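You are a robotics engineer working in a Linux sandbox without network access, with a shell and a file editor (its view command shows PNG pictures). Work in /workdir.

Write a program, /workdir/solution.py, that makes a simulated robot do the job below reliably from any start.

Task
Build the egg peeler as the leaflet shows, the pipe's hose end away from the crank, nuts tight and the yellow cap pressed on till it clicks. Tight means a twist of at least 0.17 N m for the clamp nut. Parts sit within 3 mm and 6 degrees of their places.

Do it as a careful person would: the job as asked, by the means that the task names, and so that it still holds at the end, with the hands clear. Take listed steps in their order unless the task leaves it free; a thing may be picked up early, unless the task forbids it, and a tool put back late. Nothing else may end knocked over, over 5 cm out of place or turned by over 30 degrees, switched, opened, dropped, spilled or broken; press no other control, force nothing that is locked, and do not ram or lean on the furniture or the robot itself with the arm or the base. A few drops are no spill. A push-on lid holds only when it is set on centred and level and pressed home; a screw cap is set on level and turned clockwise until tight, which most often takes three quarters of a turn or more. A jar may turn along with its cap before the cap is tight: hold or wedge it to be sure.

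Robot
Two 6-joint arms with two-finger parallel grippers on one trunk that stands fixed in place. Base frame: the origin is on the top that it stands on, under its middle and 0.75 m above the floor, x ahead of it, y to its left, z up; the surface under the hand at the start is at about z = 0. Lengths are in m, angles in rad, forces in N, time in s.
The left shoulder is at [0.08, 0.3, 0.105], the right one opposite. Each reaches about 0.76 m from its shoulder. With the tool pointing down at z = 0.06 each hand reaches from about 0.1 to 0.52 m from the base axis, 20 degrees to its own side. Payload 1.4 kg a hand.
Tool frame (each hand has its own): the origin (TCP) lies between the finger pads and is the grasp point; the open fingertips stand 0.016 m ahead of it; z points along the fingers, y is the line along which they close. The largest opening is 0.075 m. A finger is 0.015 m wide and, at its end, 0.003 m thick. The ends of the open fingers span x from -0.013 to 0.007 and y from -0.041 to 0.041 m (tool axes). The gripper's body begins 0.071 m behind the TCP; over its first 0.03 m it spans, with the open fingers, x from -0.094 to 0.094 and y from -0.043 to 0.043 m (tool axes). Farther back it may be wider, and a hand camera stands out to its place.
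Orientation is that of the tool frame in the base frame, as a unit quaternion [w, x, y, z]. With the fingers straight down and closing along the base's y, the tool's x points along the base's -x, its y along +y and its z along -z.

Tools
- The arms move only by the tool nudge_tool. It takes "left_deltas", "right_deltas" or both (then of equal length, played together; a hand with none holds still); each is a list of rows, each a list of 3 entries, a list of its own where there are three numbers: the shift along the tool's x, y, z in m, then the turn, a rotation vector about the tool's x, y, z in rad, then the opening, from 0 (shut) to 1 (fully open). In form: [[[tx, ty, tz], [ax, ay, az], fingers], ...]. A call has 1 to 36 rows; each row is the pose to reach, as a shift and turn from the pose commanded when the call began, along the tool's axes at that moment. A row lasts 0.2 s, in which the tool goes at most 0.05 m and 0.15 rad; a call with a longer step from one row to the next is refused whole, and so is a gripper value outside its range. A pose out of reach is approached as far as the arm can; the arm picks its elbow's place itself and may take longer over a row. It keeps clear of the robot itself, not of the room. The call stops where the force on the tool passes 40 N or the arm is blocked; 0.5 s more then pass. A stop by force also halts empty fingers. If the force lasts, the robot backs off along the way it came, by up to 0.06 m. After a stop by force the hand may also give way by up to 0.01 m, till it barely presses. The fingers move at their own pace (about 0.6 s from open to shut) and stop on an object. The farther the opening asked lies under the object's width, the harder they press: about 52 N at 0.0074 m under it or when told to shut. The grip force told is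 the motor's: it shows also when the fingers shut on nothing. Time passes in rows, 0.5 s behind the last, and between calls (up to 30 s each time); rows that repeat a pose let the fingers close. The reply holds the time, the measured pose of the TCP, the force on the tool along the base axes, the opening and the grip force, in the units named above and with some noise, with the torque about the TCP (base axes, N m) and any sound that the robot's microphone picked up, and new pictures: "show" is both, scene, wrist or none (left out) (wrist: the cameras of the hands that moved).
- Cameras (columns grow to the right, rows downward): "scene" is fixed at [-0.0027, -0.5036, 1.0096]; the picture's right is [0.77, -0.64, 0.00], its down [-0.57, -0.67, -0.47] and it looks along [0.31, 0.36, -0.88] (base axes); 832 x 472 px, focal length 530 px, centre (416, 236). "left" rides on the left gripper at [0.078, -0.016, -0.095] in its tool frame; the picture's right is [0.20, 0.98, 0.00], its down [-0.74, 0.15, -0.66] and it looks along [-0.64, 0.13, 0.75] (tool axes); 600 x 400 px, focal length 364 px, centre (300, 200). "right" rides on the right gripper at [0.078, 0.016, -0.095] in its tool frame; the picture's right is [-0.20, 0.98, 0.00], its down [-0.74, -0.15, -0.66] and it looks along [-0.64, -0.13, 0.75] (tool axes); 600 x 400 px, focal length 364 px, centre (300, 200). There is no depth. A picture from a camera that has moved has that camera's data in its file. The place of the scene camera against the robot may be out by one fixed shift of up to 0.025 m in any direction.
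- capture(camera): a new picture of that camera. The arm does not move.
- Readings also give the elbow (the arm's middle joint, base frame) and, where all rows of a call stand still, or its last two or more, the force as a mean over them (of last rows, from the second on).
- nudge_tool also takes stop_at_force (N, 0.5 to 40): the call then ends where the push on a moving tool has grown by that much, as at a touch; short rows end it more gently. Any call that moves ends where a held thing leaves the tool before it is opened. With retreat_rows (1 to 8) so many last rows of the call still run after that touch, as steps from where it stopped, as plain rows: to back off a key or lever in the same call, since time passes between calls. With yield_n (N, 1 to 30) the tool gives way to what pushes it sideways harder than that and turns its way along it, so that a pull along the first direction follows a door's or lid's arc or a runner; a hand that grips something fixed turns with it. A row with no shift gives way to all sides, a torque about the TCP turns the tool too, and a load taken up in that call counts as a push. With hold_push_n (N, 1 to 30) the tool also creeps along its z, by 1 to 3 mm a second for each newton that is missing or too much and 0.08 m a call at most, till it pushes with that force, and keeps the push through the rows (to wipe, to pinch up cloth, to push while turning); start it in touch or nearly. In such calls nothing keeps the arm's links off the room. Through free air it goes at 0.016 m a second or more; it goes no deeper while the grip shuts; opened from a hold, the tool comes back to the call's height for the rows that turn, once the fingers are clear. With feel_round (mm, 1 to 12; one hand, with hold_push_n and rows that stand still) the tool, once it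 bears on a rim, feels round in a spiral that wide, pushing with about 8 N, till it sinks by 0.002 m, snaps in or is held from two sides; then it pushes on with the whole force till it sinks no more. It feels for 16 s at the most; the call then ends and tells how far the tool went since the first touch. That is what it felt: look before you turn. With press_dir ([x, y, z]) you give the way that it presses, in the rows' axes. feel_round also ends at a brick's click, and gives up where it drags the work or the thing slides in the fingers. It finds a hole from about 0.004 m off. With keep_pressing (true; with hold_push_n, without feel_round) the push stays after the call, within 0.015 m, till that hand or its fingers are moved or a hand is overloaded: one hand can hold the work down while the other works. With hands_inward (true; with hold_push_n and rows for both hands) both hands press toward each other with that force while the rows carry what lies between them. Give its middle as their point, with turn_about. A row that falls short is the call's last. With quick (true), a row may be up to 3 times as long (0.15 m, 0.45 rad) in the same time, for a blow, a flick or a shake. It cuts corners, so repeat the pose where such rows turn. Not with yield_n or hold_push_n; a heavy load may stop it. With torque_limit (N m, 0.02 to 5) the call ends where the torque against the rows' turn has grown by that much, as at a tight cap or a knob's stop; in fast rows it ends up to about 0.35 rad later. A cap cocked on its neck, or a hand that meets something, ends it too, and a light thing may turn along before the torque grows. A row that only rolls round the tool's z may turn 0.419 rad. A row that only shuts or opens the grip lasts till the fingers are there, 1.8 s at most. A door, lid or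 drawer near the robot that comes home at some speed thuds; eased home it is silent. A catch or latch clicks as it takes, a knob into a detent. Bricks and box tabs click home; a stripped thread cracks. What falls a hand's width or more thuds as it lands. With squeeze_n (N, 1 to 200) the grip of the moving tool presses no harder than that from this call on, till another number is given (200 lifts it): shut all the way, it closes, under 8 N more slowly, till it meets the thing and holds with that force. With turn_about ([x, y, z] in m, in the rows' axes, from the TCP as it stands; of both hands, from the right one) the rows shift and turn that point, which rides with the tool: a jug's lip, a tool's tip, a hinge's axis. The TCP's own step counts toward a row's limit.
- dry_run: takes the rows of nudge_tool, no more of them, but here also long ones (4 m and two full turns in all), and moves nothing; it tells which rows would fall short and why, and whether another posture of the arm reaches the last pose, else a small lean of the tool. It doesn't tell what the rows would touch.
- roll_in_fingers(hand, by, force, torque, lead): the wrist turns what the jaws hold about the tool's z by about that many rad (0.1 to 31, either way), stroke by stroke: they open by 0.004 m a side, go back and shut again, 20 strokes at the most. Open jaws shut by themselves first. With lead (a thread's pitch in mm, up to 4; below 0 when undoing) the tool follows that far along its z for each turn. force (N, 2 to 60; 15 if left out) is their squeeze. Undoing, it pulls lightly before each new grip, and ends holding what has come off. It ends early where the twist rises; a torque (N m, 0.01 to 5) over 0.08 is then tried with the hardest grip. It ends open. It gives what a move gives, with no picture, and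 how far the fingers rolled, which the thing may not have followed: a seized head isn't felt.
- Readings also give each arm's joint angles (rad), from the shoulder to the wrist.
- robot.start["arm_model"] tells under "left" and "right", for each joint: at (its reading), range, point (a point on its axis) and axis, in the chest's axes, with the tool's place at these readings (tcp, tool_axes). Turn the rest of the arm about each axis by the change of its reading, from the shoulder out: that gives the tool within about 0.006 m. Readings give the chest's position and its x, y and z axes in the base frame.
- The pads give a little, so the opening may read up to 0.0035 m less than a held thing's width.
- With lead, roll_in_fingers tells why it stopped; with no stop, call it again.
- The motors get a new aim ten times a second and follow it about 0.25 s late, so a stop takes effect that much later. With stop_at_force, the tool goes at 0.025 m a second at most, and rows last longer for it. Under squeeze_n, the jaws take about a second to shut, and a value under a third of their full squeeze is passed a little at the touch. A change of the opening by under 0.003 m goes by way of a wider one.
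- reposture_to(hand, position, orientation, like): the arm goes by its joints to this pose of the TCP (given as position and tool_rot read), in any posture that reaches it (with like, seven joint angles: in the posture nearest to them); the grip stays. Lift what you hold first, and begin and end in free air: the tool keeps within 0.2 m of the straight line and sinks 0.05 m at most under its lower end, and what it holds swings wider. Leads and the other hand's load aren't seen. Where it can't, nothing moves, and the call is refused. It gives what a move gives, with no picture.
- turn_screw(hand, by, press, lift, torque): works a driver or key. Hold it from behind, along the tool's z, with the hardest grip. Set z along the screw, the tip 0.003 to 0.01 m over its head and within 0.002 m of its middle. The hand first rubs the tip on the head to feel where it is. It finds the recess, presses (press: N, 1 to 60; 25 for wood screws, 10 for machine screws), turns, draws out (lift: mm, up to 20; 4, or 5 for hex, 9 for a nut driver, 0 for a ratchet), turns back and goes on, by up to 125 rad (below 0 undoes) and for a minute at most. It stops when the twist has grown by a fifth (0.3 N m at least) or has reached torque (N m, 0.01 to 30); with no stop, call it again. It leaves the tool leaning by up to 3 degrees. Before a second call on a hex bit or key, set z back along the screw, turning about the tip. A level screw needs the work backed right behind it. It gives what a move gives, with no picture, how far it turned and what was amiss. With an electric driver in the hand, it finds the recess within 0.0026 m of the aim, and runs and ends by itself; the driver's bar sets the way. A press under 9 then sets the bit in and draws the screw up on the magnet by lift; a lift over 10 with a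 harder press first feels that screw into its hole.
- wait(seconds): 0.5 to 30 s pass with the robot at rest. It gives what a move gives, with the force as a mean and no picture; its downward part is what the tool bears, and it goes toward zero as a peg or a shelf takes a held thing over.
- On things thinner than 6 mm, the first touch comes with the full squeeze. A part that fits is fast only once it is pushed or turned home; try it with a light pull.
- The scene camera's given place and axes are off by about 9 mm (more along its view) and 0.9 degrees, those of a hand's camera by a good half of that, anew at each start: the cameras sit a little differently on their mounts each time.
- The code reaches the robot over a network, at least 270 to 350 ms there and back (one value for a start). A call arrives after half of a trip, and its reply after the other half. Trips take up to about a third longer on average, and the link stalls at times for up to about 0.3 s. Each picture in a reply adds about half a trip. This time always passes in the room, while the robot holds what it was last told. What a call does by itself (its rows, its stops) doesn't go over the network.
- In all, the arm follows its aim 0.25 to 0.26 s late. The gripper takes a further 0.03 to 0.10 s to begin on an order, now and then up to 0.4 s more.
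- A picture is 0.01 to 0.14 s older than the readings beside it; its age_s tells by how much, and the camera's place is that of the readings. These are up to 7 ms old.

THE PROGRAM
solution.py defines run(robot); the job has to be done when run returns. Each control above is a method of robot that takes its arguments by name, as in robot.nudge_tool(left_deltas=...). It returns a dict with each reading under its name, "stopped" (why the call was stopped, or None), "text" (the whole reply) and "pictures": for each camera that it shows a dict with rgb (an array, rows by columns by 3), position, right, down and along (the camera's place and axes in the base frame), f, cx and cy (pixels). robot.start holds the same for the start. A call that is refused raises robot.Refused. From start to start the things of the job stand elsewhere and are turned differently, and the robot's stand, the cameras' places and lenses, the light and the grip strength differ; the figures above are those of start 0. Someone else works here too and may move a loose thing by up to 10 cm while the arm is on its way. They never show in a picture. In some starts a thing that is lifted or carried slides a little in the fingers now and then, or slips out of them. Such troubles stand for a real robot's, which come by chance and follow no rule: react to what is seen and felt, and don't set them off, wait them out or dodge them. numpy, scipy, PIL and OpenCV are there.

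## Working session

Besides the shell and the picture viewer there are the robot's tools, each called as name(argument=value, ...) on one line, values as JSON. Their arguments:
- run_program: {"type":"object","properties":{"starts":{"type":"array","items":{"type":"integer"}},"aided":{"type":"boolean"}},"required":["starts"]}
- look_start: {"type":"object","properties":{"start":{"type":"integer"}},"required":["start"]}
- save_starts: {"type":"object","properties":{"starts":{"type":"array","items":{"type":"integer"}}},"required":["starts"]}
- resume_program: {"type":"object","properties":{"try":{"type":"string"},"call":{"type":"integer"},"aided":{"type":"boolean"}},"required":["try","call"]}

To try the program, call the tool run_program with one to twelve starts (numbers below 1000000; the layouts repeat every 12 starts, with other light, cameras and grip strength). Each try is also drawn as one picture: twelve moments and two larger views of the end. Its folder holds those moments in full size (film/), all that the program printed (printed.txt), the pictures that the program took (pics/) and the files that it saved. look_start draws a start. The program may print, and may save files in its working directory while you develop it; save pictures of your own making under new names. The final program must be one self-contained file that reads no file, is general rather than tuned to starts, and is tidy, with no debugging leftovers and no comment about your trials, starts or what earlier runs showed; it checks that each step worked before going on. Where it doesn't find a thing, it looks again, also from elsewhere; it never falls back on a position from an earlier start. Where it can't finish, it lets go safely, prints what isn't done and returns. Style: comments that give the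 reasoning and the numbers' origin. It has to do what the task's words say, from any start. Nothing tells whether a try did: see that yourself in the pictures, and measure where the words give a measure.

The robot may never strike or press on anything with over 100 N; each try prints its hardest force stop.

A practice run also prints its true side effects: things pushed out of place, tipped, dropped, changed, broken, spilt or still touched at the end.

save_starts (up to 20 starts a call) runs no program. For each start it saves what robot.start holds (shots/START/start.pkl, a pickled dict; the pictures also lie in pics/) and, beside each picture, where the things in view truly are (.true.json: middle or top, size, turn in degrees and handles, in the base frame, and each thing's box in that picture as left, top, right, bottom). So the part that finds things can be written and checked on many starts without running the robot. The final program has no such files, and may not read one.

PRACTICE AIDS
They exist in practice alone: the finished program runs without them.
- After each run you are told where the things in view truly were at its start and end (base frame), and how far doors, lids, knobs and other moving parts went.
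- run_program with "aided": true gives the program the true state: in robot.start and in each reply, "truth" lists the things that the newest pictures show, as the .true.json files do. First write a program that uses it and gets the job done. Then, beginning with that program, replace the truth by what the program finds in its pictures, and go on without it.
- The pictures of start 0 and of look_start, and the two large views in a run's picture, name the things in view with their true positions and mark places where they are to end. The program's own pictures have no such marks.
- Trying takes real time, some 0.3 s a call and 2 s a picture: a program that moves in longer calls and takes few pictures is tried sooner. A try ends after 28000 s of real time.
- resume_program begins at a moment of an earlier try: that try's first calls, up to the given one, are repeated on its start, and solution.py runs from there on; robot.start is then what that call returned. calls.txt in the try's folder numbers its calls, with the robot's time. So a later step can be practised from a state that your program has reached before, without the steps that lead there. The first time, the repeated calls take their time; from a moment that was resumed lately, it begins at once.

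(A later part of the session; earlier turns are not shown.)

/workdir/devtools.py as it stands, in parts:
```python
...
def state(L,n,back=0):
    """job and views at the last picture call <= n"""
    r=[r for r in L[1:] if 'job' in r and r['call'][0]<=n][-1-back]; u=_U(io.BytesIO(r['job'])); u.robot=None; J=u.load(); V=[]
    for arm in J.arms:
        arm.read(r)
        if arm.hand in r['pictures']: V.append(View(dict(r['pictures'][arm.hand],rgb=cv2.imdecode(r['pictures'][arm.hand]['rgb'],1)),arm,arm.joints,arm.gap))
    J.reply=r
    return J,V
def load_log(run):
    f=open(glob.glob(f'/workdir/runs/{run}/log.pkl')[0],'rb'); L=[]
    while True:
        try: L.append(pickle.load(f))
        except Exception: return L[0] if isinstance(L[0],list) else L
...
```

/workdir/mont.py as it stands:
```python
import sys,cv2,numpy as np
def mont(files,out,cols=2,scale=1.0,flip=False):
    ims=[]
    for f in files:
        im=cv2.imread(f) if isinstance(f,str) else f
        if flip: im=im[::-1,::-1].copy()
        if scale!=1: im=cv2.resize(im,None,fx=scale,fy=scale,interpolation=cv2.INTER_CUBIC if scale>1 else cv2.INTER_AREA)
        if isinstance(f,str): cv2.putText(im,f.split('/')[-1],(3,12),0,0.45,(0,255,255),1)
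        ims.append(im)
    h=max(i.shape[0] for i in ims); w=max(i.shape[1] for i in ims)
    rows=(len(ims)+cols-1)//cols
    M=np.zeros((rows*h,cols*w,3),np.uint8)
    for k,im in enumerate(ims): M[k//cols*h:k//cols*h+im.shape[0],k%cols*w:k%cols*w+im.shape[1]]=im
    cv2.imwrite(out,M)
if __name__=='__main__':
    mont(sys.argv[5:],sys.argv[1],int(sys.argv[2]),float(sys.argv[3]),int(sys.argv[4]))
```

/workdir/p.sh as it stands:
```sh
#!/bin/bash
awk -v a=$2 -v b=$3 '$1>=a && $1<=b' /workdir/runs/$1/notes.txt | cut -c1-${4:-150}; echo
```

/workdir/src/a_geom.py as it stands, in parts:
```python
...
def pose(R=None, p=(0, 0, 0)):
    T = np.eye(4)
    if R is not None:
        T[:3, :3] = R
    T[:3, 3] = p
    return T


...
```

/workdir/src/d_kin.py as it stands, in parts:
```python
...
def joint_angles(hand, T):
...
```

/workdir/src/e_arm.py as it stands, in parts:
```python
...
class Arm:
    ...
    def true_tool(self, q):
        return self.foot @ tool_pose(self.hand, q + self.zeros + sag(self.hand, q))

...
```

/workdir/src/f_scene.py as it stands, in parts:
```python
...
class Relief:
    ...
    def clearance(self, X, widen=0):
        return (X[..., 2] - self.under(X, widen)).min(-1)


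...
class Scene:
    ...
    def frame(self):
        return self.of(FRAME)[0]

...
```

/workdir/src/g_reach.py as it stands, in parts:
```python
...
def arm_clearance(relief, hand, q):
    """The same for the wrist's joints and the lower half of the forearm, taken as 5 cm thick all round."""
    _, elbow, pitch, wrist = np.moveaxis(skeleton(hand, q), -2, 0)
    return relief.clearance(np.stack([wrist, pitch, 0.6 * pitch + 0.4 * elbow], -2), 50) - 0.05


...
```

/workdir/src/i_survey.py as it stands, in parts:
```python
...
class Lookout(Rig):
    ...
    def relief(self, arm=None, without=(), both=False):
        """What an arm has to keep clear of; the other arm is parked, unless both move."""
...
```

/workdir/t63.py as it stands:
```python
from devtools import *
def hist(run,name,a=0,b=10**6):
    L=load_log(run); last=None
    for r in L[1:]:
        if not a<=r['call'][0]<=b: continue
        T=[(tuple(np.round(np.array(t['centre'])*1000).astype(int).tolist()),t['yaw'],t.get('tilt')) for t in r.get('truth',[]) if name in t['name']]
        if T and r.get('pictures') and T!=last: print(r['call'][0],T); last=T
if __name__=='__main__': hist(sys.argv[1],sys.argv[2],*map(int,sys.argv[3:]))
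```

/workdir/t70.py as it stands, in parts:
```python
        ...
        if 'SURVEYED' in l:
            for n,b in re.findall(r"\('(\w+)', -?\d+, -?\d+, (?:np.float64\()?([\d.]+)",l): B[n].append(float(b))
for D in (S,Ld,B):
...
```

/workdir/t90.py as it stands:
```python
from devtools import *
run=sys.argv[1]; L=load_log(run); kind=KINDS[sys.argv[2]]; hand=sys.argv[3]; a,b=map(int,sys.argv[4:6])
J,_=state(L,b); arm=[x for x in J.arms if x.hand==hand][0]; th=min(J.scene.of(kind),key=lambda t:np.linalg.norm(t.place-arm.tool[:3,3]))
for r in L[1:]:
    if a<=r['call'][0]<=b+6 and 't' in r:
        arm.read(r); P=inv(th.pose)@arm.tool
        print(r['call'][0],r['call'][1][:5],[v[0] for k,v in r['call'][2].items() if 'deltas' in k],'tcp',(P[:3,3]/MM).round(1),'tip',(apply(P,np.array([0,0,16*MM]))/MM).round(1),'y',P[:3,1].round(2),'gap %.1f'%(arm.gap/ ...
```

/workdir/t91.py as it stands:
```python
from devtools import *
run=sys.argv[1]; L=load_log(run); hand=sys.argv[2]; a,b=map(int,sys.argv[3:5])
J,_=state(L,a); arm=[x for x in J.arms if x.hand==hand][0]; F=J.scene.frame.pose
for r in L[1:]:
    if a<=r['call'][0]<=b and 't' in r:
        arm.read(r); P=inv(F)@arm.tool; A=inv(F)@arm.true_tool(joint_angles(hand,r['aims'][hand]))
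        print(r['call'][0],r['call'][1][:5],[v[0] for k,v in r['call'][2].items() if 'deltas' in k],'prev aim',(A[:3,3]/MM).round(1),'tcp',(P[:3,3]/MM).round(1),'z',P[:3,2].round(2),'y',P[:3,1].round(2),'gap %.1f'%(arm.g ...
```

```bash
cd /workdir; ./p.sh 033_start15 700 905 | sed 's/np.float64//g' | cut -c1-210 | grep -v "stroke"; python t63.py 033_start15 "peeler frame" 600 920 | tail -20;  python t63.py 033_start15 "side guard" 600 920 | tail
```

```text
711 1840   frame 0.54 0.51 [0.1 -0.2 0.6 0.2 0.4 0.2]
711 1840  seated clamp nut 0.72 0.88 [-0.2 0.2 -0.1 0.5 -0.6 -0.0]
711 1840 TIGHT 6.50
716 1853   tray 0.04 [-15.3 -4.9 0.0 0.0 0.0 6.5]
716 1853  study clamp nut ['r', 'r'] 0.10 [28.5 16.8 0.2 73.0 -7.1 -51.1] [277, 297]
716 1853 TROUBLE the clamp nut is not where it was
749 1989  study clamp nut ['l', 'l'] 0.19 [-24.2 -10.7 -0.0 13.0 0.0 0.9] [313, 331]
749 1989 TROUBLE the clamp nut is not where it was
767 2070  study clamp nut ['r', 'r'] 0.31 [-5.8 28.2 -0.0 -0.1 1.0 66.6] [291, 284]
767 2070 TROUBLE the clamp nut is not where it was
785 2150   tray 0.01 [2.1 2.4 0.0 0.0 0.0 -2.5]
785 2150  study clamp nut ['r', 'r'] 0.51 [-0.8 -0.3 -2.0 1.4 -0.4 1.8] [316, 324]
787 2158  see clamp nut right 0.50 1.00 [-1.3 -0.4 0.2 0.0 -0.0 -0.0] [0.0 0.0 0.0]
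787 2158 PICK clamp nut right 6.66 [251.5 -751.9 7.8] [10.5 0.0 -3.9] [-0.9 -2.1 -9.7] [260.0 -80.0 11.4]
790 2166  see clamp nut right 0.41 1.00 [0.6 0.2 0.3 0.0 -0.0 -0.0] [0.0 0.0 0.0]
796 2175    settle [-0.0 -1.3 -16.8 0.6 0.7 -0.2] [-11.6 8.2 9.8 11.2 2.3 7.0] [-0.7 3.7 8.2] [-0.7 -1.1 0.1] 
796 2175 TROUBLE the hand does not get where it should
803 2193  study clamp nut ['r', 'r'] 0.47 [-0.1 0.5 2.6 -2.0 0.7 -1.5] [296, 331]
803 2193 TROUBLE the clamp nut is not where it was
839 2359  study clamp nut ['r', 'r'] 0.49 [0.5 -1.6 -4.3 0.7 -0.2 0.1] [305, 293]
841 2367  see clamp nut right 0.51 1.00 [1.2 0.9 0.4 0.0 -0.0 -0.0] [0.0 0.0 0.0]
841 2367   face -0.04 1.05 0.05
841 2367 PICK clamp nut right 8.64 [253.9 -750.0 9.6] [10.5 3.9 0.0] [1.6 -1.1 -9.8] [260.0 -80.0 11.4]
844 2374  see clamp nut right 0.47 1.00 [-3.8 2.1 0.5 -0.0 0.0 0.0] [0.0 0.0 0.0]
853 2388  gap 13.30 14.00 off [0.1 -1.2 3.0 -0.5 -0.0 -0.0]
857 2402   load 0.66 0.38 [-2.0 0.0 -0.6 0.0 0.0 -0.0] [0.0 0.0 0.0]
859 2405   load 0.62 0.38 [0.1 0.0 -0.0 0.0 -0.0 -0.0] [0.0 0.0 0.0]
862 2410 SET clamp nut [260.0 -80.0 11.4] [-0.4 0.6 4.3 0.2 -0.1 -0.0] 
872 2436   tray 0.07 [3.3 -7.7 0.0 0.0 0.0 6.1]
872 2436  study clamp nut ['l', 'l'] 0.69 [-0.7 1.8 -0.8 -2.5 2.7 -0.6] [343, 360]
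874 2444  see clamp nut left 0.93 0.18 [2.0 1.4 0.0 0.0 -0.0 0.0] [0.0 0.0 0.0]
874 2444   face 0.76 nan 0.00
874 2444 PICK clamp nut left 3.75 [261.2 -76.8 10.6] [6.9 1.8 8.6] [-4.9 -4.3 -7.5] False
878 2450  see clamp nut left 0.65 1.00 [-0.2 -0.3 -1.8 0.0 -0.0 0.0] [0.0 0.0 0.0]
878 2450   face 0.89 0.25 0.54
883 2458  gap 20.40 22.80 off [-0.1 -0.1 0.8 -0.1 0.0 0.1]
886 2467   load 0.73 0.68 [-0.2 -0.2 0.2 -0.0 1.0 -0.0] [0.0 0.0 0.0]
886 2467   frame 0.02 0.78 [0.5 -0.0 0.2 0.0 0.0 -0.1]
886 2467 TROUBLE the frame is not where it was
890 2489   seek frame 0.15 0.79 [165.6 -27.4 -4.5 0.6 -0.4 165.8]
893 2496   seek frame 0.18 0.92 [172.2 -4.1 -4.0 -0.7 0.3 -174.9]
895 2504   seek frame 0.13 0.98 [69.8 -142.9 -4.2 -0.4 -0.3 -92.2]
897 2511   seek frame 0.13 0.57 [171.7 32.8 -3.9 0.0 -0.5 35.4]
899 2518   seek frame 0.23 0.70 [165.7 54.5 -4.7 -0.2 -0.5 -2.7]
901 2524   seek frame 0.14 0.86 [115.2 -189.5 -3.7 -0.2 -0.4 -56.8]
901 2524 TROUBLE the frame is not where it was
904 2536   seek frame 0.25 0.71 [168.2 -77.3 -4.2 0.7 -0.3 178.4]

601 [((452, -101, 53), 94.0, 0)]
711 [((452, -101, 53), 93.0, 0)]
714 [((403, -345, 53), 66.0, 0)]
716 [((387, -362, 53), 65.0, 0)]
601 [((435, -370, 31), -90.0, 0), ((490, -370, 31), -90.0, 0)]
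714 [((363, -567, 31), -112.0, 0), ((414, -587, 31), -112.0, 0)]
716 [((349, -586, 31), -111.0, 0), ((401, -605, 31), -111.0, 0)]
```

View /workdir/runs/033_start15/film.png

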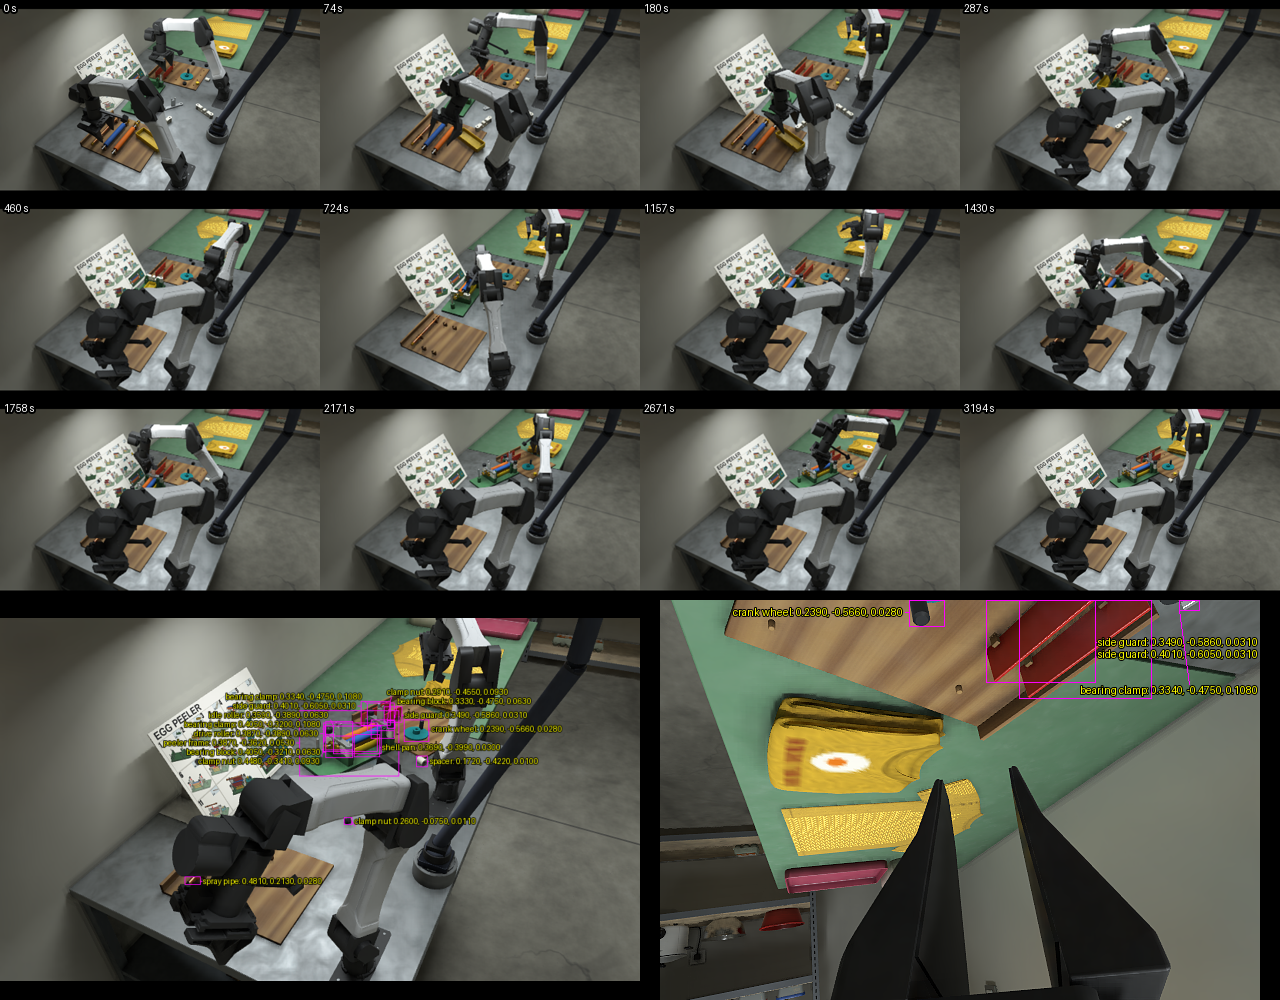

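```bash
cd /workdir && python t91.py 033_start15 right 706 716 | cut -c1-220; cat > t95.py <<'E'
from devtools import *
run=sys.argv[1]; L=load_log(run); hand=sys.argv[2]; n=int(sys.argv[3])
J,_=state(L,n-1); arm=[x for x in J.arms if x.hand==hand][0]; F=J.scene.frame.pose; rel=J.relief(arm)
R={r['call'][0]:r for r in L[1:] if 't' in r}; r=R[n]; A=r['aims'][hand]
print(r['text'][:600])
for p,a,o in r['rows'][hand+'_deltas']:
    q=joint_angles(hand,A@pose(rot(a),p)); T=arm.true_tool(q); P=inv(F)@T
    print((T[:3,3]/MM).round(),(P[:3,3]/MM).round(),q.round(2),'clr %.0f %.0f'%tuple(clearance(rel,T[None],o*0.075,w)[0]/MM for w in (1,9)),'arm %.0f'%(arm_clearance(rel,hand,q)/MM),'gap %.0f'%(o*75))
E
python t95.py 033_start15 right 712
```

```text
706 nudge [10] prev aim [-128.8  -42.4  104.2] tcp [-126.7  -41.7  104.7] z [ 0.06 -0.24 -0.97] y [ 0.97  0.23 -0.  ] gap 20.4 F [ 0.4 -0.5  0.4] stopped in row 5 (right hand): the torque grew by 
707 nudge [5] prev aim [-126.7  -41.7  104.7] tcp [-128.3  -43.7  106.1] z [ 0.15 -0.21 -0.97] y [ 0.79  0.61 -0.01] gap 29.4 F [ 0.1  2.  -1.7] 
708 nudge [10] prev aim [-128.4  -43.1  105.4] tcp [-128.8  -44.2  106.2] z [ 0.15 -0.22 -0.96] y [ 0.82  0.57 -0.01] gap 22.0 F [-0.2  0.9  0.4] stopped in row 3 (right hand): the torque grew by 
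709 nudge [4] prev aim [-128.8  -44.2  106.2] tcp [-128.2  -42.1  103.7] z [ 0.16 -0.2  -0.97] y [0.79 0.61 0.01] gap 28.7 F [ 0.9 -1.8  0.4] 
710 nudge [7] prev aim [-128.7  -42.1  104.4] tcp [-128.9  -42.8  145.2] z [ 0.16 -0.2  -0.97] y [0.78 0.63 0.  ] gap 28.7 F [ 0.   0.7 -1.2] 
711 nudge [1] prev aim [-128.1  -42.1  143.7] tcp [-128.9  -42.8  145.2] z [ 0.16 -0.2  -0.97] y [ 0.78  0.63 -0.  ] gap 28.7 F [-0.1  2.   0. ] 
712 nudge [19] prev aim [-128.1  -42.1  143.7] tcp [-375.7  130.7  162.9] z [-0.55  0.1  -0.83] y [ 0.69 -0.51 -0.52] gap 75.1 F [12.1 -9.5 -0.7] 
713 repos [] prev aim [-411.1  190.8  194.1] tcp [-374.3  132.1  162.4] z [-0.55  0.1  -0.83] y [ 0.67 -0.53 -0.51] gap 75.1 F [ 10.4 -13.    1.1] 
714 nudge [1] prev aim [-411.1  190.8  194.1] tcp [-374.6  132.3  162.2] z [-0.55  0.1  -0.83] y [ 0.67 -0.53 -0.51] gap 75.1 F [ 11.  -11.5  -0.3] 
715 nudge [16] prev aim [-411.1  190.8  194.1] tcp [-473.9  256.3  169.8] z [-0.36 -0.58 -0.73] y [ 0.92 -0.09 -0.38] gap 74.6 F [-1.3 -0.7  0.2] 
716 nudge [1] prev aim [-473.9  256.2  170.2] tcp [-473.9  256.3  169.8] z [-0.36 -0.58 -0.73] y [ 0.92 -0.1  -0.37] gap 74.6 F [-0.1 -0.9  0.2] 
t: 1845.0
left_position: [0.1939, 0.509, 0.2522]
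left_tool_rot: [0.233, -0.461, 0.847, 0.128]
left_contact_force: [-0.3, -0.5, 0.5]
left_wrist_torque: [0.01, 0.02, 0.0]
left_finger_gap: 0.0351
left_gripper_force: 0.1
left_joint angles: [-1.0, -0.297, 0.0, 1.597, 1.302, 1.571, -0.003]
left_elbow: [0.0274, 0.2516, 0.3558]
right_position: [0.3442, -0.4857, 0.1689]
right_tool_rot: [0.045, 0.216, 0.921, -0.321]
right_contact_force: [8.6, 12.7, -0.7]
right_wrist_torque: [0.5, -0.33, -0.01]
right_finger_gap: 0.0751
right_gripper_force: 2.4
right_joint angles: [-0.293, 0.251, 0.0, 1.471, 1.265, 2.215,
[ 501. -231.  144.] [-132.  -41.  144.] [ 0.18  0.69  0.8   1.41 -0.08 -0.56] clr 53 34 arm 128 gap 75
[ 499. -242.  144.] [-143.  -38.  145.] [ 0.17  0.68  0.82  1.41 -0.05 -0.54] clr 21 -13 arm 128 gap 75
[ 495. -257.  145.] [-159.  -34.  146.] [ 0.15  0.66  0.84  1.41 -0.01 -0.52] clr -13 -13 arm 128 gap 75
[ 490. -277.  146.] [-178.  -27.  147.] [ 0.12  0.64  0.88  1.41  0.04 -0.48] clr 24 -6 arm 129 gap 75
[ 482. -299.  148.] [-200.  -18.  148.] [ 0.09  0.61  0.92  1.41  0.1  -0.45] clr 60 41 arm 129 gap 75
[ 472. -324.  150.] [-224.   -6.  151.] [ 0.05  0.58  0.97  1.41  0.16 -0.4 ] clr 89 80 arm 129 gap 75
[ 460. -350.  153.] [-248.    8.  153.] [ 0.01  0.55  1.02  1.41  0.24 -0.36] clr 104 77 arm 217 gap 75
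[ 445. -376.  156.] [-273.   24.  157.] [-0.03  0.51  1.07  1.41  0.31 -0.31] clr 79 78 arm 217 gap 75
[ 429. -401.  160.] [-298.   42.  160.] [-0.07  0.48  1.13  1.41  0.39 -0.26] clr 84 81 arm 216 gap 75
[ 410. -425.  164.] [-320.   62.  165.] [-0.12  0.44  1.18  1.41  0.47 -0.21] clr 102 94 arm 215 gap 75
[ 390. -447.  169.] [-341.   83.  169.] [-0.16  0.4   1.24  1.4   0.55 -0.16] clr 113 110 arm 215 gap 75
[ 370. -467.  173.] [-360.  105.  174.] [-0.2   0.37  1.29  1.4   0.63 -0.11] clr 124 120 arm 213 gap 75
[ 351. -484.  178.] [-375.  125.  178.] [-0.24  0.33  1.35  1.4   0.7  -0.06] clr 128 126 arm 212 gap 75
[ 332. -498.  183.] [-388.  145.  183.] [-0.28  0.3   1.39  1.4   0.77 -0.02] clr 136 132 arm 210 gap 75
[ 316. -509.  186.] [-398.  162.  187.] [-0.31  0.28  1.43  1.4   0.82  0.02] clr 139 130 arm 208 gap 75
[ 303. -517.  190.] [-405.  175.  190.] [-0.33  0.26  1.46  1.4   0.87  0.05] clr 138 135 arm 214 gap 75
[ 293. -522.  192.] [-410.  185.  192.] [-0.35  0.24  1.49  1.4   0.9   0.07] clr 142 137 arm 213 gap 75
[ 289. -524.  193.] [-412.  189.  193.] [-0.36  0.24  1.5   1.4   0.92  0.08] clr 141 139 arm 212 gap 75
[ 289. -524.  193.] [-412.  189.  193.] [-0.36  0.24  1.5   1.4   0.92  0.08] clr 141 139 arm 212 gap 75
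```

```bash
cd /workdir && ./p.sh 033_start20 178 224 | cut -c1-180 | head -34; ./p.sh 033_start20 590 672 | cut -c1-250;  python t63.py 033_start20 "clamp nut" 590 700 | cut -c1-250
```

```text
180 467   load 0.95 0.39 [0.2 0.1 -0.8 -0.0 0.5 0.1] [0.1 0.0 0.0]
182 470   frame 0.66 0.32 [-0.6 -1.7 1.2 -0.1 -0.1 -0.4]
184 474   load 0.96 0.39 [0.0 0.0 -0.1 0.0 0.2 -0.0] [-0.1 -0.0 -0.0]
184 474   frame 0.13 0.16 [-0.0 0.1 0.2 0.1 -0.1 0.0]
184 474 TROUBLE the frame is not where it was
190 490   seek frame 0.72 0.83 [1.7 1.8 -3.7 -0.3 -0.0 0.1]
191 492   load 0.93 0.39 [-0.0 -0.1 -0.1 0.0 -0.4 0.0] [0.7 0.0 0.1]
194 503   load 0.96 0.38 [-0.0 0.0 0.1 0.0 0.2 -0.1] [0.2 0.0 0.0]
196 506   load 0.90 0.38 [-0.0 0.0 -0.0 -0.0 -0.2 0.0] [0.5 0.0 0.1]
199 510 SET idle roller [403.8 486.0 23.3] [0.3 1.0 1.9 0.3 -0.3 -0.1] 
207 532  study idle roller ['l', 'l'] 0.50 [1.5 -1.2 7.1 2.4 0.2 0.8] [375, 380]
209 538  see idle roller left 0.70 0.74 [-1.7 -0.0 -3.3 -0.0 0.0 -0.9] [0.0 -0.6 -0.0]
209 538 PICK idle roller left 3.98 [403.6 484.7 24.8] [32.1 -2.9 10.8] [-0.7 -1.4 -9.9] False
212 543  see idle roller left 0.73 0.78 [-0.5 -0.0 -0.9 -0.0 -0.0 -0.2] [-0.0 0.2 0.0]
216 549  gap 22.80 24.00 off [0.4 0.3 0.6 0.1 -0.1 -0.1]
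219 557   load 0.88 0.42 [0.3 -0.1 -1.1 -0.0 1.5 0.1] [0.1 0.0 0.0]
219 557   frame 0.59 0.29 [-1.9 -2.1 0.1 0.0 0.0 -0.0]
221 560   load 0.87 0.41 [0.1 -0.1 -0.4 -0.0 -0.2 0.1] [0.1 0.0 0.0]
221 560   frame 0.25 0.29 [-0.6 0.1 0.1 -0.0 -0.0 -0.0]
221 560 TROUBLE the frame is not where it was

595 1612  study clamp nut ['r', 'r'] 0.72 [1.1 -2.2 0.1 0.4 0.3 -0.0] [308, 270]
597 1618  see clamp nut right 0.81 1.00 [-0.7 -2.3 0.9 -0.0 0.0 0.0] [0.0 0.0 0.0]
597 1618   face 0.99 0.12 1.29
597 1618 PICK clamp nut right 5.46 [57.4 -169.3 9.9] [2.3 2.7 13.4] [-2.4 -3.3 -9.1] False
600 1623  see clamp nut right 0.81 1.00 [0.3 -0.4 0.1 0.0 0.0 -0.0] [0.0 0.0 0.0]
600 1623   face 0.97 0.06 1.47
604 1629  gap 22.70 22.80 off [-0.5 -0.6 -0.4 -0.2 -0.1 -0.2]
605 1632    !  stopped in row 6 (right hand): the held thing left the tool; the commanded pose is now the measured one
608 1641 TROUBLE the clamp nut has slipped out
627 1708  study clamp nut ['r', 'r'] 0.76 [1.2 -0.2 0.5 0.5 -0.5 -0.0] [312, 361]
629 1714  see clamp nut right 0.82 1.00 [-1.5 -2.0 1.1 -0.0 0.0 0.0] [0.0 0.0 0.0]
629 1714   face 0.98 0.14 1.12
629 1714 PICK clamp nut right 9.61 [58.6 -175.2 9.2] [-0.0 -0.1 11.2] [-0.4 -1.7 -9.8] False
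631 1719 TROUBLE a move was cut short: out of reach
636 1733  study clamp nut ['r', 'r'] 0.71 [0.5 2.0 -0.4 0.0 -0.0 -0.0] [271, 446]
639 1744  see clamp nut right 0.82 1.00 [-0.4 -2.2 1.0 -0.0 -0.0 -0.0] [0.0 0.0 0.0]
639 1744   face 0.99 0.17 1.05
639 1744 PICK clamp nut right 10.53 [58.8 -175.3 9.7] [2.3 2.7 13.4] [-2.4 -3.3 -9.1] False
641 1748 TROUBLE a move was cut short: out of reach
646 1759  study clamp nut ['r', 'r'] 0.73 [0.6 2.5 -0.7 0.0 0.0 -0.0] [270, 310]
648 1765  see clamp nut right 0.84 1.00 [-0.3 -2.4 0.8 0.0 -0.0 -0.0] [0.0 0.0 0.0]
648 1765   face 0.98 0.14 1.20
648 1765 PICK clamp nut right 12.62 [59.1 -175.2 9.8] [3.6 4.4 15.0] [-3.4 -4.1 -8.4] False
651 1773  see clamp nut right 0.78 0.94 [0.2 0.1 -0.3 0.0 0.0 0.0] [0.0 0.0 0.0]
651 1773   face 0.95 0.05 1.53
660 1786  gap 0.00 22.80 off [-0.5 2.0 -0.3 0.6 0.1 -0.2]
663 1791 TROUBLE the fingers missed the clamp nut
669 1810  study clamp nut ['r', 'r'] 0.69 [-18.1 -15.4 -2.0 -0.0 0.0 -0.0] [271, 337]
671 1814  see clamp nut right 0.80 1.00 [1.9 -0.8 1.5 0.0 -0.0 -0.0] [0.0 0.0 0.0]
671 1814   face 0.98 0.20 0.51
671 1814 TROUBLE no hand can take the clamp nut

592 [((272, 288, 93), 162.0, 0), ((366, 290, 93), -137.0, 0), ((56, -166, 7), 80.0, 0)]
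608 [((272, 288, 93), 162.0, 0), ((366, 290, 93), -137.0, 0), ((57, -172, 7), 75.0, 0)]
618 [((366, 290, 93), -137.0, 0), ((57, -172, 7), 75.0, 0), ((369, 120, 93), 50.0, 0)]
621 [((272, 288, 93), 162.0, 0), ((366, 290, 93), -137.0, 0), ((57, -172, 7), 75.0, 0)]
625 [((366, 290, 93), -137.0, 0), ((57, -172, 7), 75.0, 0), ((369, 120, 93), 50.0, 0)]
666 [((366, 290, 93), -137.0, 0), ((39, -190, 7), 42.0, 0), ((369, 120, 93), 50.0, 0)]
677 [((272, 288, 93), 162.0, 0), ((366, 290, 93), -137.0, 0), ((39, -190, 7), 42.0, 0)]
680 [((366, 290, 93), -137.0, 0), ((39, -190, 7), 42.0, 0), ((369, 120, 93), 50.0, 0)]
```

```bash
cd /workdir && ./p.sh 033_start23 215 330 | cut -c1-200;  python t63.py 033_start23 "bearing clamp" 200 340 | cut -c1-250; cat src/d_kin.py
```

```text
216 582  study bearing clamp ['l', 'r'] 0.77 [-0.5 0.1 -1.5 -0.5 0.2 0.0] [369, 283]
219 594  see bearing clamp left 0.65 0.83 [-1.0 -0.6 -0.6 0.0 -0.0 -0.1] [0.0 0.0 0.0]
219 594 PICK bearing clamp left 1.02 [347.9 -77.4 21.9] [0.0 2.7 7.6] [1.7 -3.6 -9.2] False
222 599  see bearing clamp left 0.67 0.84 [0.6 -0.2 -0.3 -0.0 -0.0 -0.1] [0.0 0.0 0.0]
231 613    settle [-2.4 3.7 -4.5 1.0 0.3 0.0] [-8.0 5.9 14.7 7.0 1.2 -9.1] [-0.1 0.5 1.7] [0.0 -0.1 0.2] 
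231 613 TROUBLE the hand does not get where it should
238 633  study bearing clamp ['l', 'l'] 0.72 [0.4 0.8 -0.4 0.3 -0.0 0.0] [364, 329]
240 642  see bearing clamp left 0.55 0.79 [-2.1 -1.4 -0.2 0.0 -0.0 0.2] [0.0 0.0 0.0]
240 642 PICK bearing clamp left 0.08 [379.4 -7.3 20.4] [0.0 2.7 7.6] [1.7 0.4 -9.8] False
243 646  see bearing clamp left 0.58 0.82 [0.3 -0.1 -0.6 0.0 -0.0 0.2] [0.0 0.0 0.0]
248 655  gap 7.30 7.70 off [0.6 0.3 1.0 0.1 -0.1 0.1]
251 666   load 0.71 0.51 [-1.1 0.1 -1.0 -0.0 1.3 -0.1] [0.0 0.0 0.0]
251 666   frame 0.73 0.53 [0.7 1.2 -0.1 0.3 -0.0 0.1]
253 669   load 0.62 0.52 [0.1 -0.1 0.0 0.0 0.2 0.1] [0.0 0.0 0.0]
253 669   frame 0.70 0.52 [0.4 0.2 -0.2 -0.0 -0.0 0.0]
254 670   off [-0.9 0.4 0.4 0.5 0.4 -0.0]
259 679  down [-0.5 0.2 3.6 0.2 -0.2 -0.1] [0.5 0.4 4.1] 
260 680   load 0.65 0.50 [-0.1 0.0 0.8 0.0 0.2 0.1] [0.0 0.0 0.0]
264 687   frame 0.72 0.58 [-0.6 -0.9 0.0 0.1 0.0 -0.1]
264 687  seated bearing clamp 0.71 0.79 [-0.2 -0.8 0.5 -1.2 -0.1 0.2]
269 705  study bearing clamp ['l', 'l'] 0.33 [3.8 27.1 -2.1 -5.2 0.3 -3.0] [392, 381]
269 705 TROUBLE the bearing clamp is not where it was
279 750  study bearing clamp ['l', 'l'] 0.61 [-0.3 2.0 1.3 2.3 0.7 0.6] [354, 479]
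282 770  see bearing clamp right 0.64 1.00 [-0.7 -2.7 0.7 -0.0 0.0 -0.1] [0.0 0.0 0.0]
282 770 PICK bearing clamp right 13.15 [349.1 -41.8 10.2] [13.6 -2.3 4.4] [2.4 -2.9 -9.3] [280.0 0.0 22.7]
285 777  see bearing clamp right 0.59 0.93 [0.8 -0.5 0.7 -0.0 0.0 -0.1] [0.0 0.0 0.0]
289 783  gap 23.00 22.60 off [0.5 0.5 -0.8 0.2 -0.2 -0.1]
293 794   load 0.37 0.82 [3.8 0.1 3.3 0.8 -10.8 0.5] [0.0 0.0 0.0]
295 799   load 0.19 0.81 [-3.2 -0.0 -1.0 0.2 -0.2 0.2] [0.0 0.0 0.0]
298 806 SET bearing clamp [280.0 0.0 22.7] [0.1 -0.6 3.5 -0.1 -0.4 0.0] 
307 830  study bearing clamp ['l', 'l'] 0.73 [-9.8 -2.5 2.0 0.0 0.0 12.0] [302, 344]
310 843  see bearing clamp right 0.52 0.31 [0.3 -2.8 -0.9 0.0 0.0 0.0] [0.0 0.0 0.0]
310 843 PICK bearing clamp right 1.89 [270.5 -5.2 21.0] [0.0 4.3 5.0] [-1.6 7.5 -6.4] False
313 848  see bearing clamp right 0.60 0.52 [1.4 0.4 -0.1 0.0 -0.0 -0.1] [0.0 0.0 0.0]
319 858  gap 6.90 7.70 off [0.5 0.2 0.4 0.2 -0.2 -0.2]
323 866   load 0.56 0.65 [-1.9 0.0 -0.5 -0.1 0.1 -0.1] [0.0 0.0 0.0]
326 870   frame 0.57 0.60 [1.4 0.6 1.7 0.1 0.1 0.0]
328 875   load 0.58 0.65 [0.0 -0.0 0.0 -0.0 0.0 -0.0] [0.0 0.0 0.0]
328 875   frame 0.47 0.13 [-1.0 0.2 -0.2 0.0 0.1 0.0]

204 [((349, -73, 34), -90.0, 22), ((381, -7, 32), -78.0, 0)]
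236 [((349, -40, 13), -91.0, 86), ((381, -7, 32), -78.0, 0)]
251 [((349, -29, 8), 89.0, 97), ((311, 144, 173), 172.0, 0)]
253 [((349, -29, 8), 89.0, 97), ((311, 145, 132), 172.0, 1)]
260 [((349, -29, 8), 89.0, 97), ((313, 146, 109), 172.0, 1)]
264 [((349, -29, 8), 89.0, 97), ((313, 146, 108), 172.0, 0)]
293 [((284, -1, 79), -165.0, 24), ((313, 146, 108), 172.0, 0)]
295 [((286, 1, 48), -162.0, 35), ((313, 146, 108), 172.0, 0)]
305 [((270, -3, 32), -168.0, 0), ((313, 146, 108), 172.0, 0)]
323 [((475, 122, 168), 172.0, 2), ((313, 146, 108), 172.0, 0)]
326 [((376, 22, 178), 172.0, 1), ((313, 146, 108), 172.0, 0)]
328 [((482, 120, 136), 172.0, 0), ((313, 146, 108), 172.0, 0)]
333 [((480, 120, 134), 172.0, 0), ((313, 146, 108), 172.0, 0)]


# ---------------------------------------------------------------- kinematics

# Link lengths and joint ranges as robot.start["arm_model"] gives them. The six joints are
# counted here as azimuth, shoulder, elbow, wrist pitch, wrist yaw and roll, with signs chosen
# so that both arms share one formula.
SIDE = {"left": 1, "right": -1}
BASE = {hand: np.array([0.06, 0.3 * side, 0.0]) for hand, side in SIDE.items()}
SHOULDER_OUT, SHOULDER_UP = 0.02, 0.1049
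UPPER_ARM = 0.264
FOREARM, FOREARM_BEND = np.hypot(0.06, 0.245), -np.arctan2(0.06, 0.245)
WRIST_LINK = 0.074
WRIST_IN_TOOL = np.array([-0.044, 0.0, -0.1663])
JOINT_LOW = np.array([-2.58, -1.535, 0.035, -1.535, -1.535, -2.059])
JOINT_HIGH = np.array([2.58, 2.059, 3.054, 1.535, 1.535, 2.059])


def skeleton(hand, q):
    """Shoulder, elbow, wrist pitch joint and wrist centre for joint angles q (..., 6)."""
    slopes = np.cumsum(q[..., 1:4], axis=-1) + [0, FOREARM_BEND, 0]
    lengths = np.array([UPPER_ARM, FOREARM, WRIST_LINK])
    none = np.zeros_like(slopes[..., :1])
    out = SHOULDER_OUT + np.cumsum(np.concatenate([none, lengths * np.sin(slopes)], -1), -1)
    up = SHOULDER_UP + np.cumsum(np.concatenate([none, lengths * np.cos(slopes)], -1), -1)
    return BASE[hand] + np.stack([out * np.cos(q[..., :1]), out * np.sin(q[..., :1]), up], -1)


def tool_pose(hand, q):
    T = (turns(2, q[..., 0]) @ turns(1, q[..., 1:4].sum(-1))
         @ turns(0, q[..., 4]) @ turns(2, q[..., 5]))
    T[..., :3, 3] = skeleton(hand, q)[..., 3, :] - T[..., :3, :3] @ WRIST_IN_TOOL
    return T


def bend_arm(azimuth, out, up, pitch, yaw, roll):
    """Joint angles that put the wrist centre so far out and up; NaN where it is too far."""
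    out = out - SHOULDER_OUT - WRIST_LINK * np.sin(pitch)
    up = up - SHOULDER_UP - WRIST_LINK * np.cos(pitch)
    cosine = (out ** 2 + up ** 2 - UPPER_ARM ** 2 - FOREARM ** 2) / (2 * UPPER_ARM * FOREARM)
    bend = np.arccos(np.where(np.abs(cosine) < 1, cosine, np.nan))
    shoulder = np.arctan2(out, up) - np.arctan2(FOREARM * np.sin(bend),
                                                UPPER_ARM + FOREARM * np.cos(bend))
    elbow = bend - FOREARM_BEND
    return np.stack([azimuth, shoulder, elbow, pitch - shoulder - elbow, yaw, roll], -1)


def joint_angles(hand, T):
    wrist = T[..., :3, 3] + T[..., :3, :3] @ WRIST_IN_TOOL - BASE[hand]
    azimuth = np.arctan2(wrist[..., 1], wrist[..., 0])
    R = turns(2, -azimuth) @ T
    return bend_arm(azimuth, np.hypot(wrist[..., 0], wrist[..., 1]), wrist[..., 2],
                    np.arctan2(R[..., 0, 2], R[..., 2, 2]) % (2 * np.pi),
                    -np.arcsin(np.clip(R[..., 1, 2], -1, 1)), np.arctan2(R[..., 1, 0], R[..., 1, 1]))


def joint_room(q):
    """How far the joint nearest to its limit is from it; below zero, out of reach."""
    return np.nan_to_num(np.minimum(q - JOINT_LOW, JOINT_HIGH - q).min(-1), nan=-1.0)


def ease(q):
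    """How far (rad) a posture is from the joints' ends and from a straight elbow."""
    return np.minimum(joint_room(q), np.nan_to_num(q[..., 2] + FOREARM_BEND) - 0.3)


def camera_mount(hand):
    """The hand camera in the tool frame, as the robot's data sheet gives it."""
    s = -SIDE[hand]
    axes = [[-0.2030 * s, -0.7383, -0.6431], [0.9792, -0.1530 * s, -0.1335 * s], [0, -0.6569, 0.7540]]
    return pose(Rotation.from_matrix(axes).as_matrix(), (0.078, 0.016 * s, -0.095))
```

```bash
cd /workdir && python show.py -s 1.0 -c 3 033_start20:182 184 221 651 033_start23:219 222; python t90.py 033_start20 "clamp nut" right 648 654 | cut -c1-170; python t90.py 033_start23 "bearing clamp" left 222 225 | cut -c1-170; python - <<'E'
from devtools import *
L=load_log('033_start20')
for r in L[1:]:
    if r['call'][0] in (630,631,640,641):
        print(r['call'],[ (k,v) for k,v in r.items() if 'reach' in k], r['text'][:300] if r['call'][1]=='dry_run' else r['right_joint angles'])
E
```

```text
648 nudge [1] tcp [ 1.2  5.1 84.9] tip [-1.6  0.5 69.9] y [-0.86  0.5   0.  ] gap 75.1 F [-0. -0.  1.] crowd -19 
649 nudge [1] tcp [ 1.4  4.9 84.8] tip [-1.3  0.2 69.8] y [-0.87  0.5   0.  ] gap 39.0 F [-1.  0.  0.] crowd -19 
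650 nudge [14] tcp [ 3.8  4.4 45.4] tip [-1.7 -2.1 31.9] y [-0.91 -0.09  0.41] gap 39.0 F [-0. -0.  0.] crowd -6 
651 nudge [1] tcp [ 3.8  4.3 45.4] tip [-1.6 -2.1 31.8] y [-0.91 -0.09  0.41] gap 39.0 F [-0. -0. -0.] crowd -6 
652 nudge [3] tcp [ 3.9  4.6 40.3] tip [-1.6 -2.  26.8] y [-0.91 -0.09  0.41] gap 39.0 F [ 0.  0. -0.] crowd -6 
653 nudge [5] tcp [ 4.1  4.7 16.9] tip [-1.4 -1.8  3.3] y [-0.91 -0.09  0.41] gap 38.9 F [-0.  0.  2.] crowd -6 
654 nudge [3] tcp [ 4.1  4.7 16.9] tip [-1.4 -1.8  3.3] y [-0.91 -0.09  0.41] gap 38.9 F [-0.  0.  2.] crowd -6 
655 nudge [3] tcp [ 4.1  4.7 16.8] tip [-1.4 -1.8  3.2] y [-0.91 -0.09  0.41] gap 38.9 F [-0.  1.  3.] crowd -6 
656 nudge [3] tcp [ 4.1  4.7 16.8] tip [-1.4 -1.8  3.2] y [-0.91 -0.09  0.41] gap 38.9 F [-0.  0.  3.] crowd -6 
657 nudge [3] tcp [ 3.7  4.7 16.8] tip [-1.8 -1.8  3.2] y [-0.91 -0.09  0.41] gap 38.9 F [0. 0. 4.] crowd -6 
658 nudge [3] tcp [ 3.7  4.7 16.8] tip [-1.8 -1.8  3.2] y [-0.91 -0.09  0.41] gap 38.9 F [0. 2. 4.] crowd -6 
659 nudge [3] tcp [ 3.8  4.7 16.7] tip [-1.7 -1.8  3.1] y [-0.91 -0.09  0.41] gap 38.9 F [1. 1. 4.] crowd -6 
660 nudge [1] tcp [ 3.4  6.5 14.4] tip [-2.2  0.1  0.9] y [-0.91 -0.09  0.41] gap 0.0 F [-1. -0.  1.] crowd -7 
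222 nudge [1] tcp [-23.1   2.5  69.5] tip [-23.1  -0.3  53.8] y [ 1.  0. -0.] gap 17.0 F [ 0. -0.  1.] crowd -178 
223 nudge [3] tcp [-23.1   1.2  65. ] tip [-23.2  -1.6  49.2] y [ 1. -0. -0.] gap 17.0 F [0. 0. 0.] crowd -178 
224 nudge [3] tcp [-22.2   1.6  63.4] tip [-22.2  -1.2  47.6] y [ 1. -0. -0.] gap 17.0 F [-0. -0. -1.] crowd -178 
225 nudge [7] tcp [-8.4  1.  28.2] tip [-8.4 -1.8 12.4] y [ 1. -0. -0.] gap 17.0 F [-1.  0.  0.] crowd -178 
226 nudge [3] tcp [-7.1  1.9 26.4] tip [-7.2 -0.9 10.7] y [ 1.  0. -0.] gap 17.0 F [0. 0. 0.] crowd -178 
227 nudge [4] tcp [-6.3  0.6 15. ] tip [-6.7 -2.3 -0.8] y [ 1.   -0.01 -0.02] gap 17.0 F [-1.  0.  1.] crowd -178 
228 nudge [3] tcp [-5.8  0.9  9.8] tip [-6.2 -2.  -5.9] y [ 1.   -0.01 -0.02] gap 16.9 F [-3.  3.  1.] crowd -177 
229 nudge [3] tcp [-5.5 -0.  10. ] tip [-5.8 -2.9 -5.8] y [ 1.   -0.01 -0.02] gap 17.0 F [-1.  0.  2.] crowd -177 
230 nudge [3] tcp [-5.2 -0.3 10.1] tip [-5.5 -3.2 -5.6] y [ 1.   -0.   -0.02] gap 16.9 F [-0. -1.  2.] crowd -178 
231 nudge [3] tcp [-5.2 -0.3 10. ] tip [-5.4 -3.2 -5.7] y [ 1.   -0.   -0.02] gap 16.9 F [-0.  0.  2.] crowd -178 
(630, 'nudge_tool', {'show': 'none', 'right_deltas': (1, [[0.0, 0.0, 0.0], [0.0, 0.0, 0.0], 0.42400000000000004])}) [] [1.396, -0.038, 0.0, 2.108, 1.44, 1.382, -0.096]
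(631, 'nudge_tool', {'show': 'none', 'right_deltas': (7, [[-0.012532831833932861, -0.005734700961267769, 0.04441104156834466], [0.1570758578391621, -0.21719620422293812, 0.23043785567210434], 0.42400000000000004])}) [('right hand out of reach, approached as far as the arm can', "row 5 (row 5: the arm would meet the robot's body; short by 0.006 m and 0.017 rad)")] [1.433, -0.197, 0.0, 2.278, 1.232, 1.485, 0.168]
(640, 'nudge_tool', {'show': 'none', 'right_deltas': (1, [[0.0, 0.0, 0.0], [0.0, 0.0, 0.0], 0.484])}) [] [1.403, -0.037, 0.0, 2.105, 1.44, 1.377, -0.087]
(641, 'nudge_tool', {'show': 'none', 'right_deltas': (4, [[-0.013245833876059654, -0.008623680621054425, 0.04131883470950475], [-6.520243478426458e-05, 0.00027277134918709346, 4.363857205705509e-05], 0.484])}) [('right hand out of reach, approached as far as the arm can', "row 3 (row 3: the arm would meet the robot's body; short by 0.005 m and 0.0 rad)")] [1.407, 0.005, 0.0, 2.224, 1.276, 1.377, -0.084]
```

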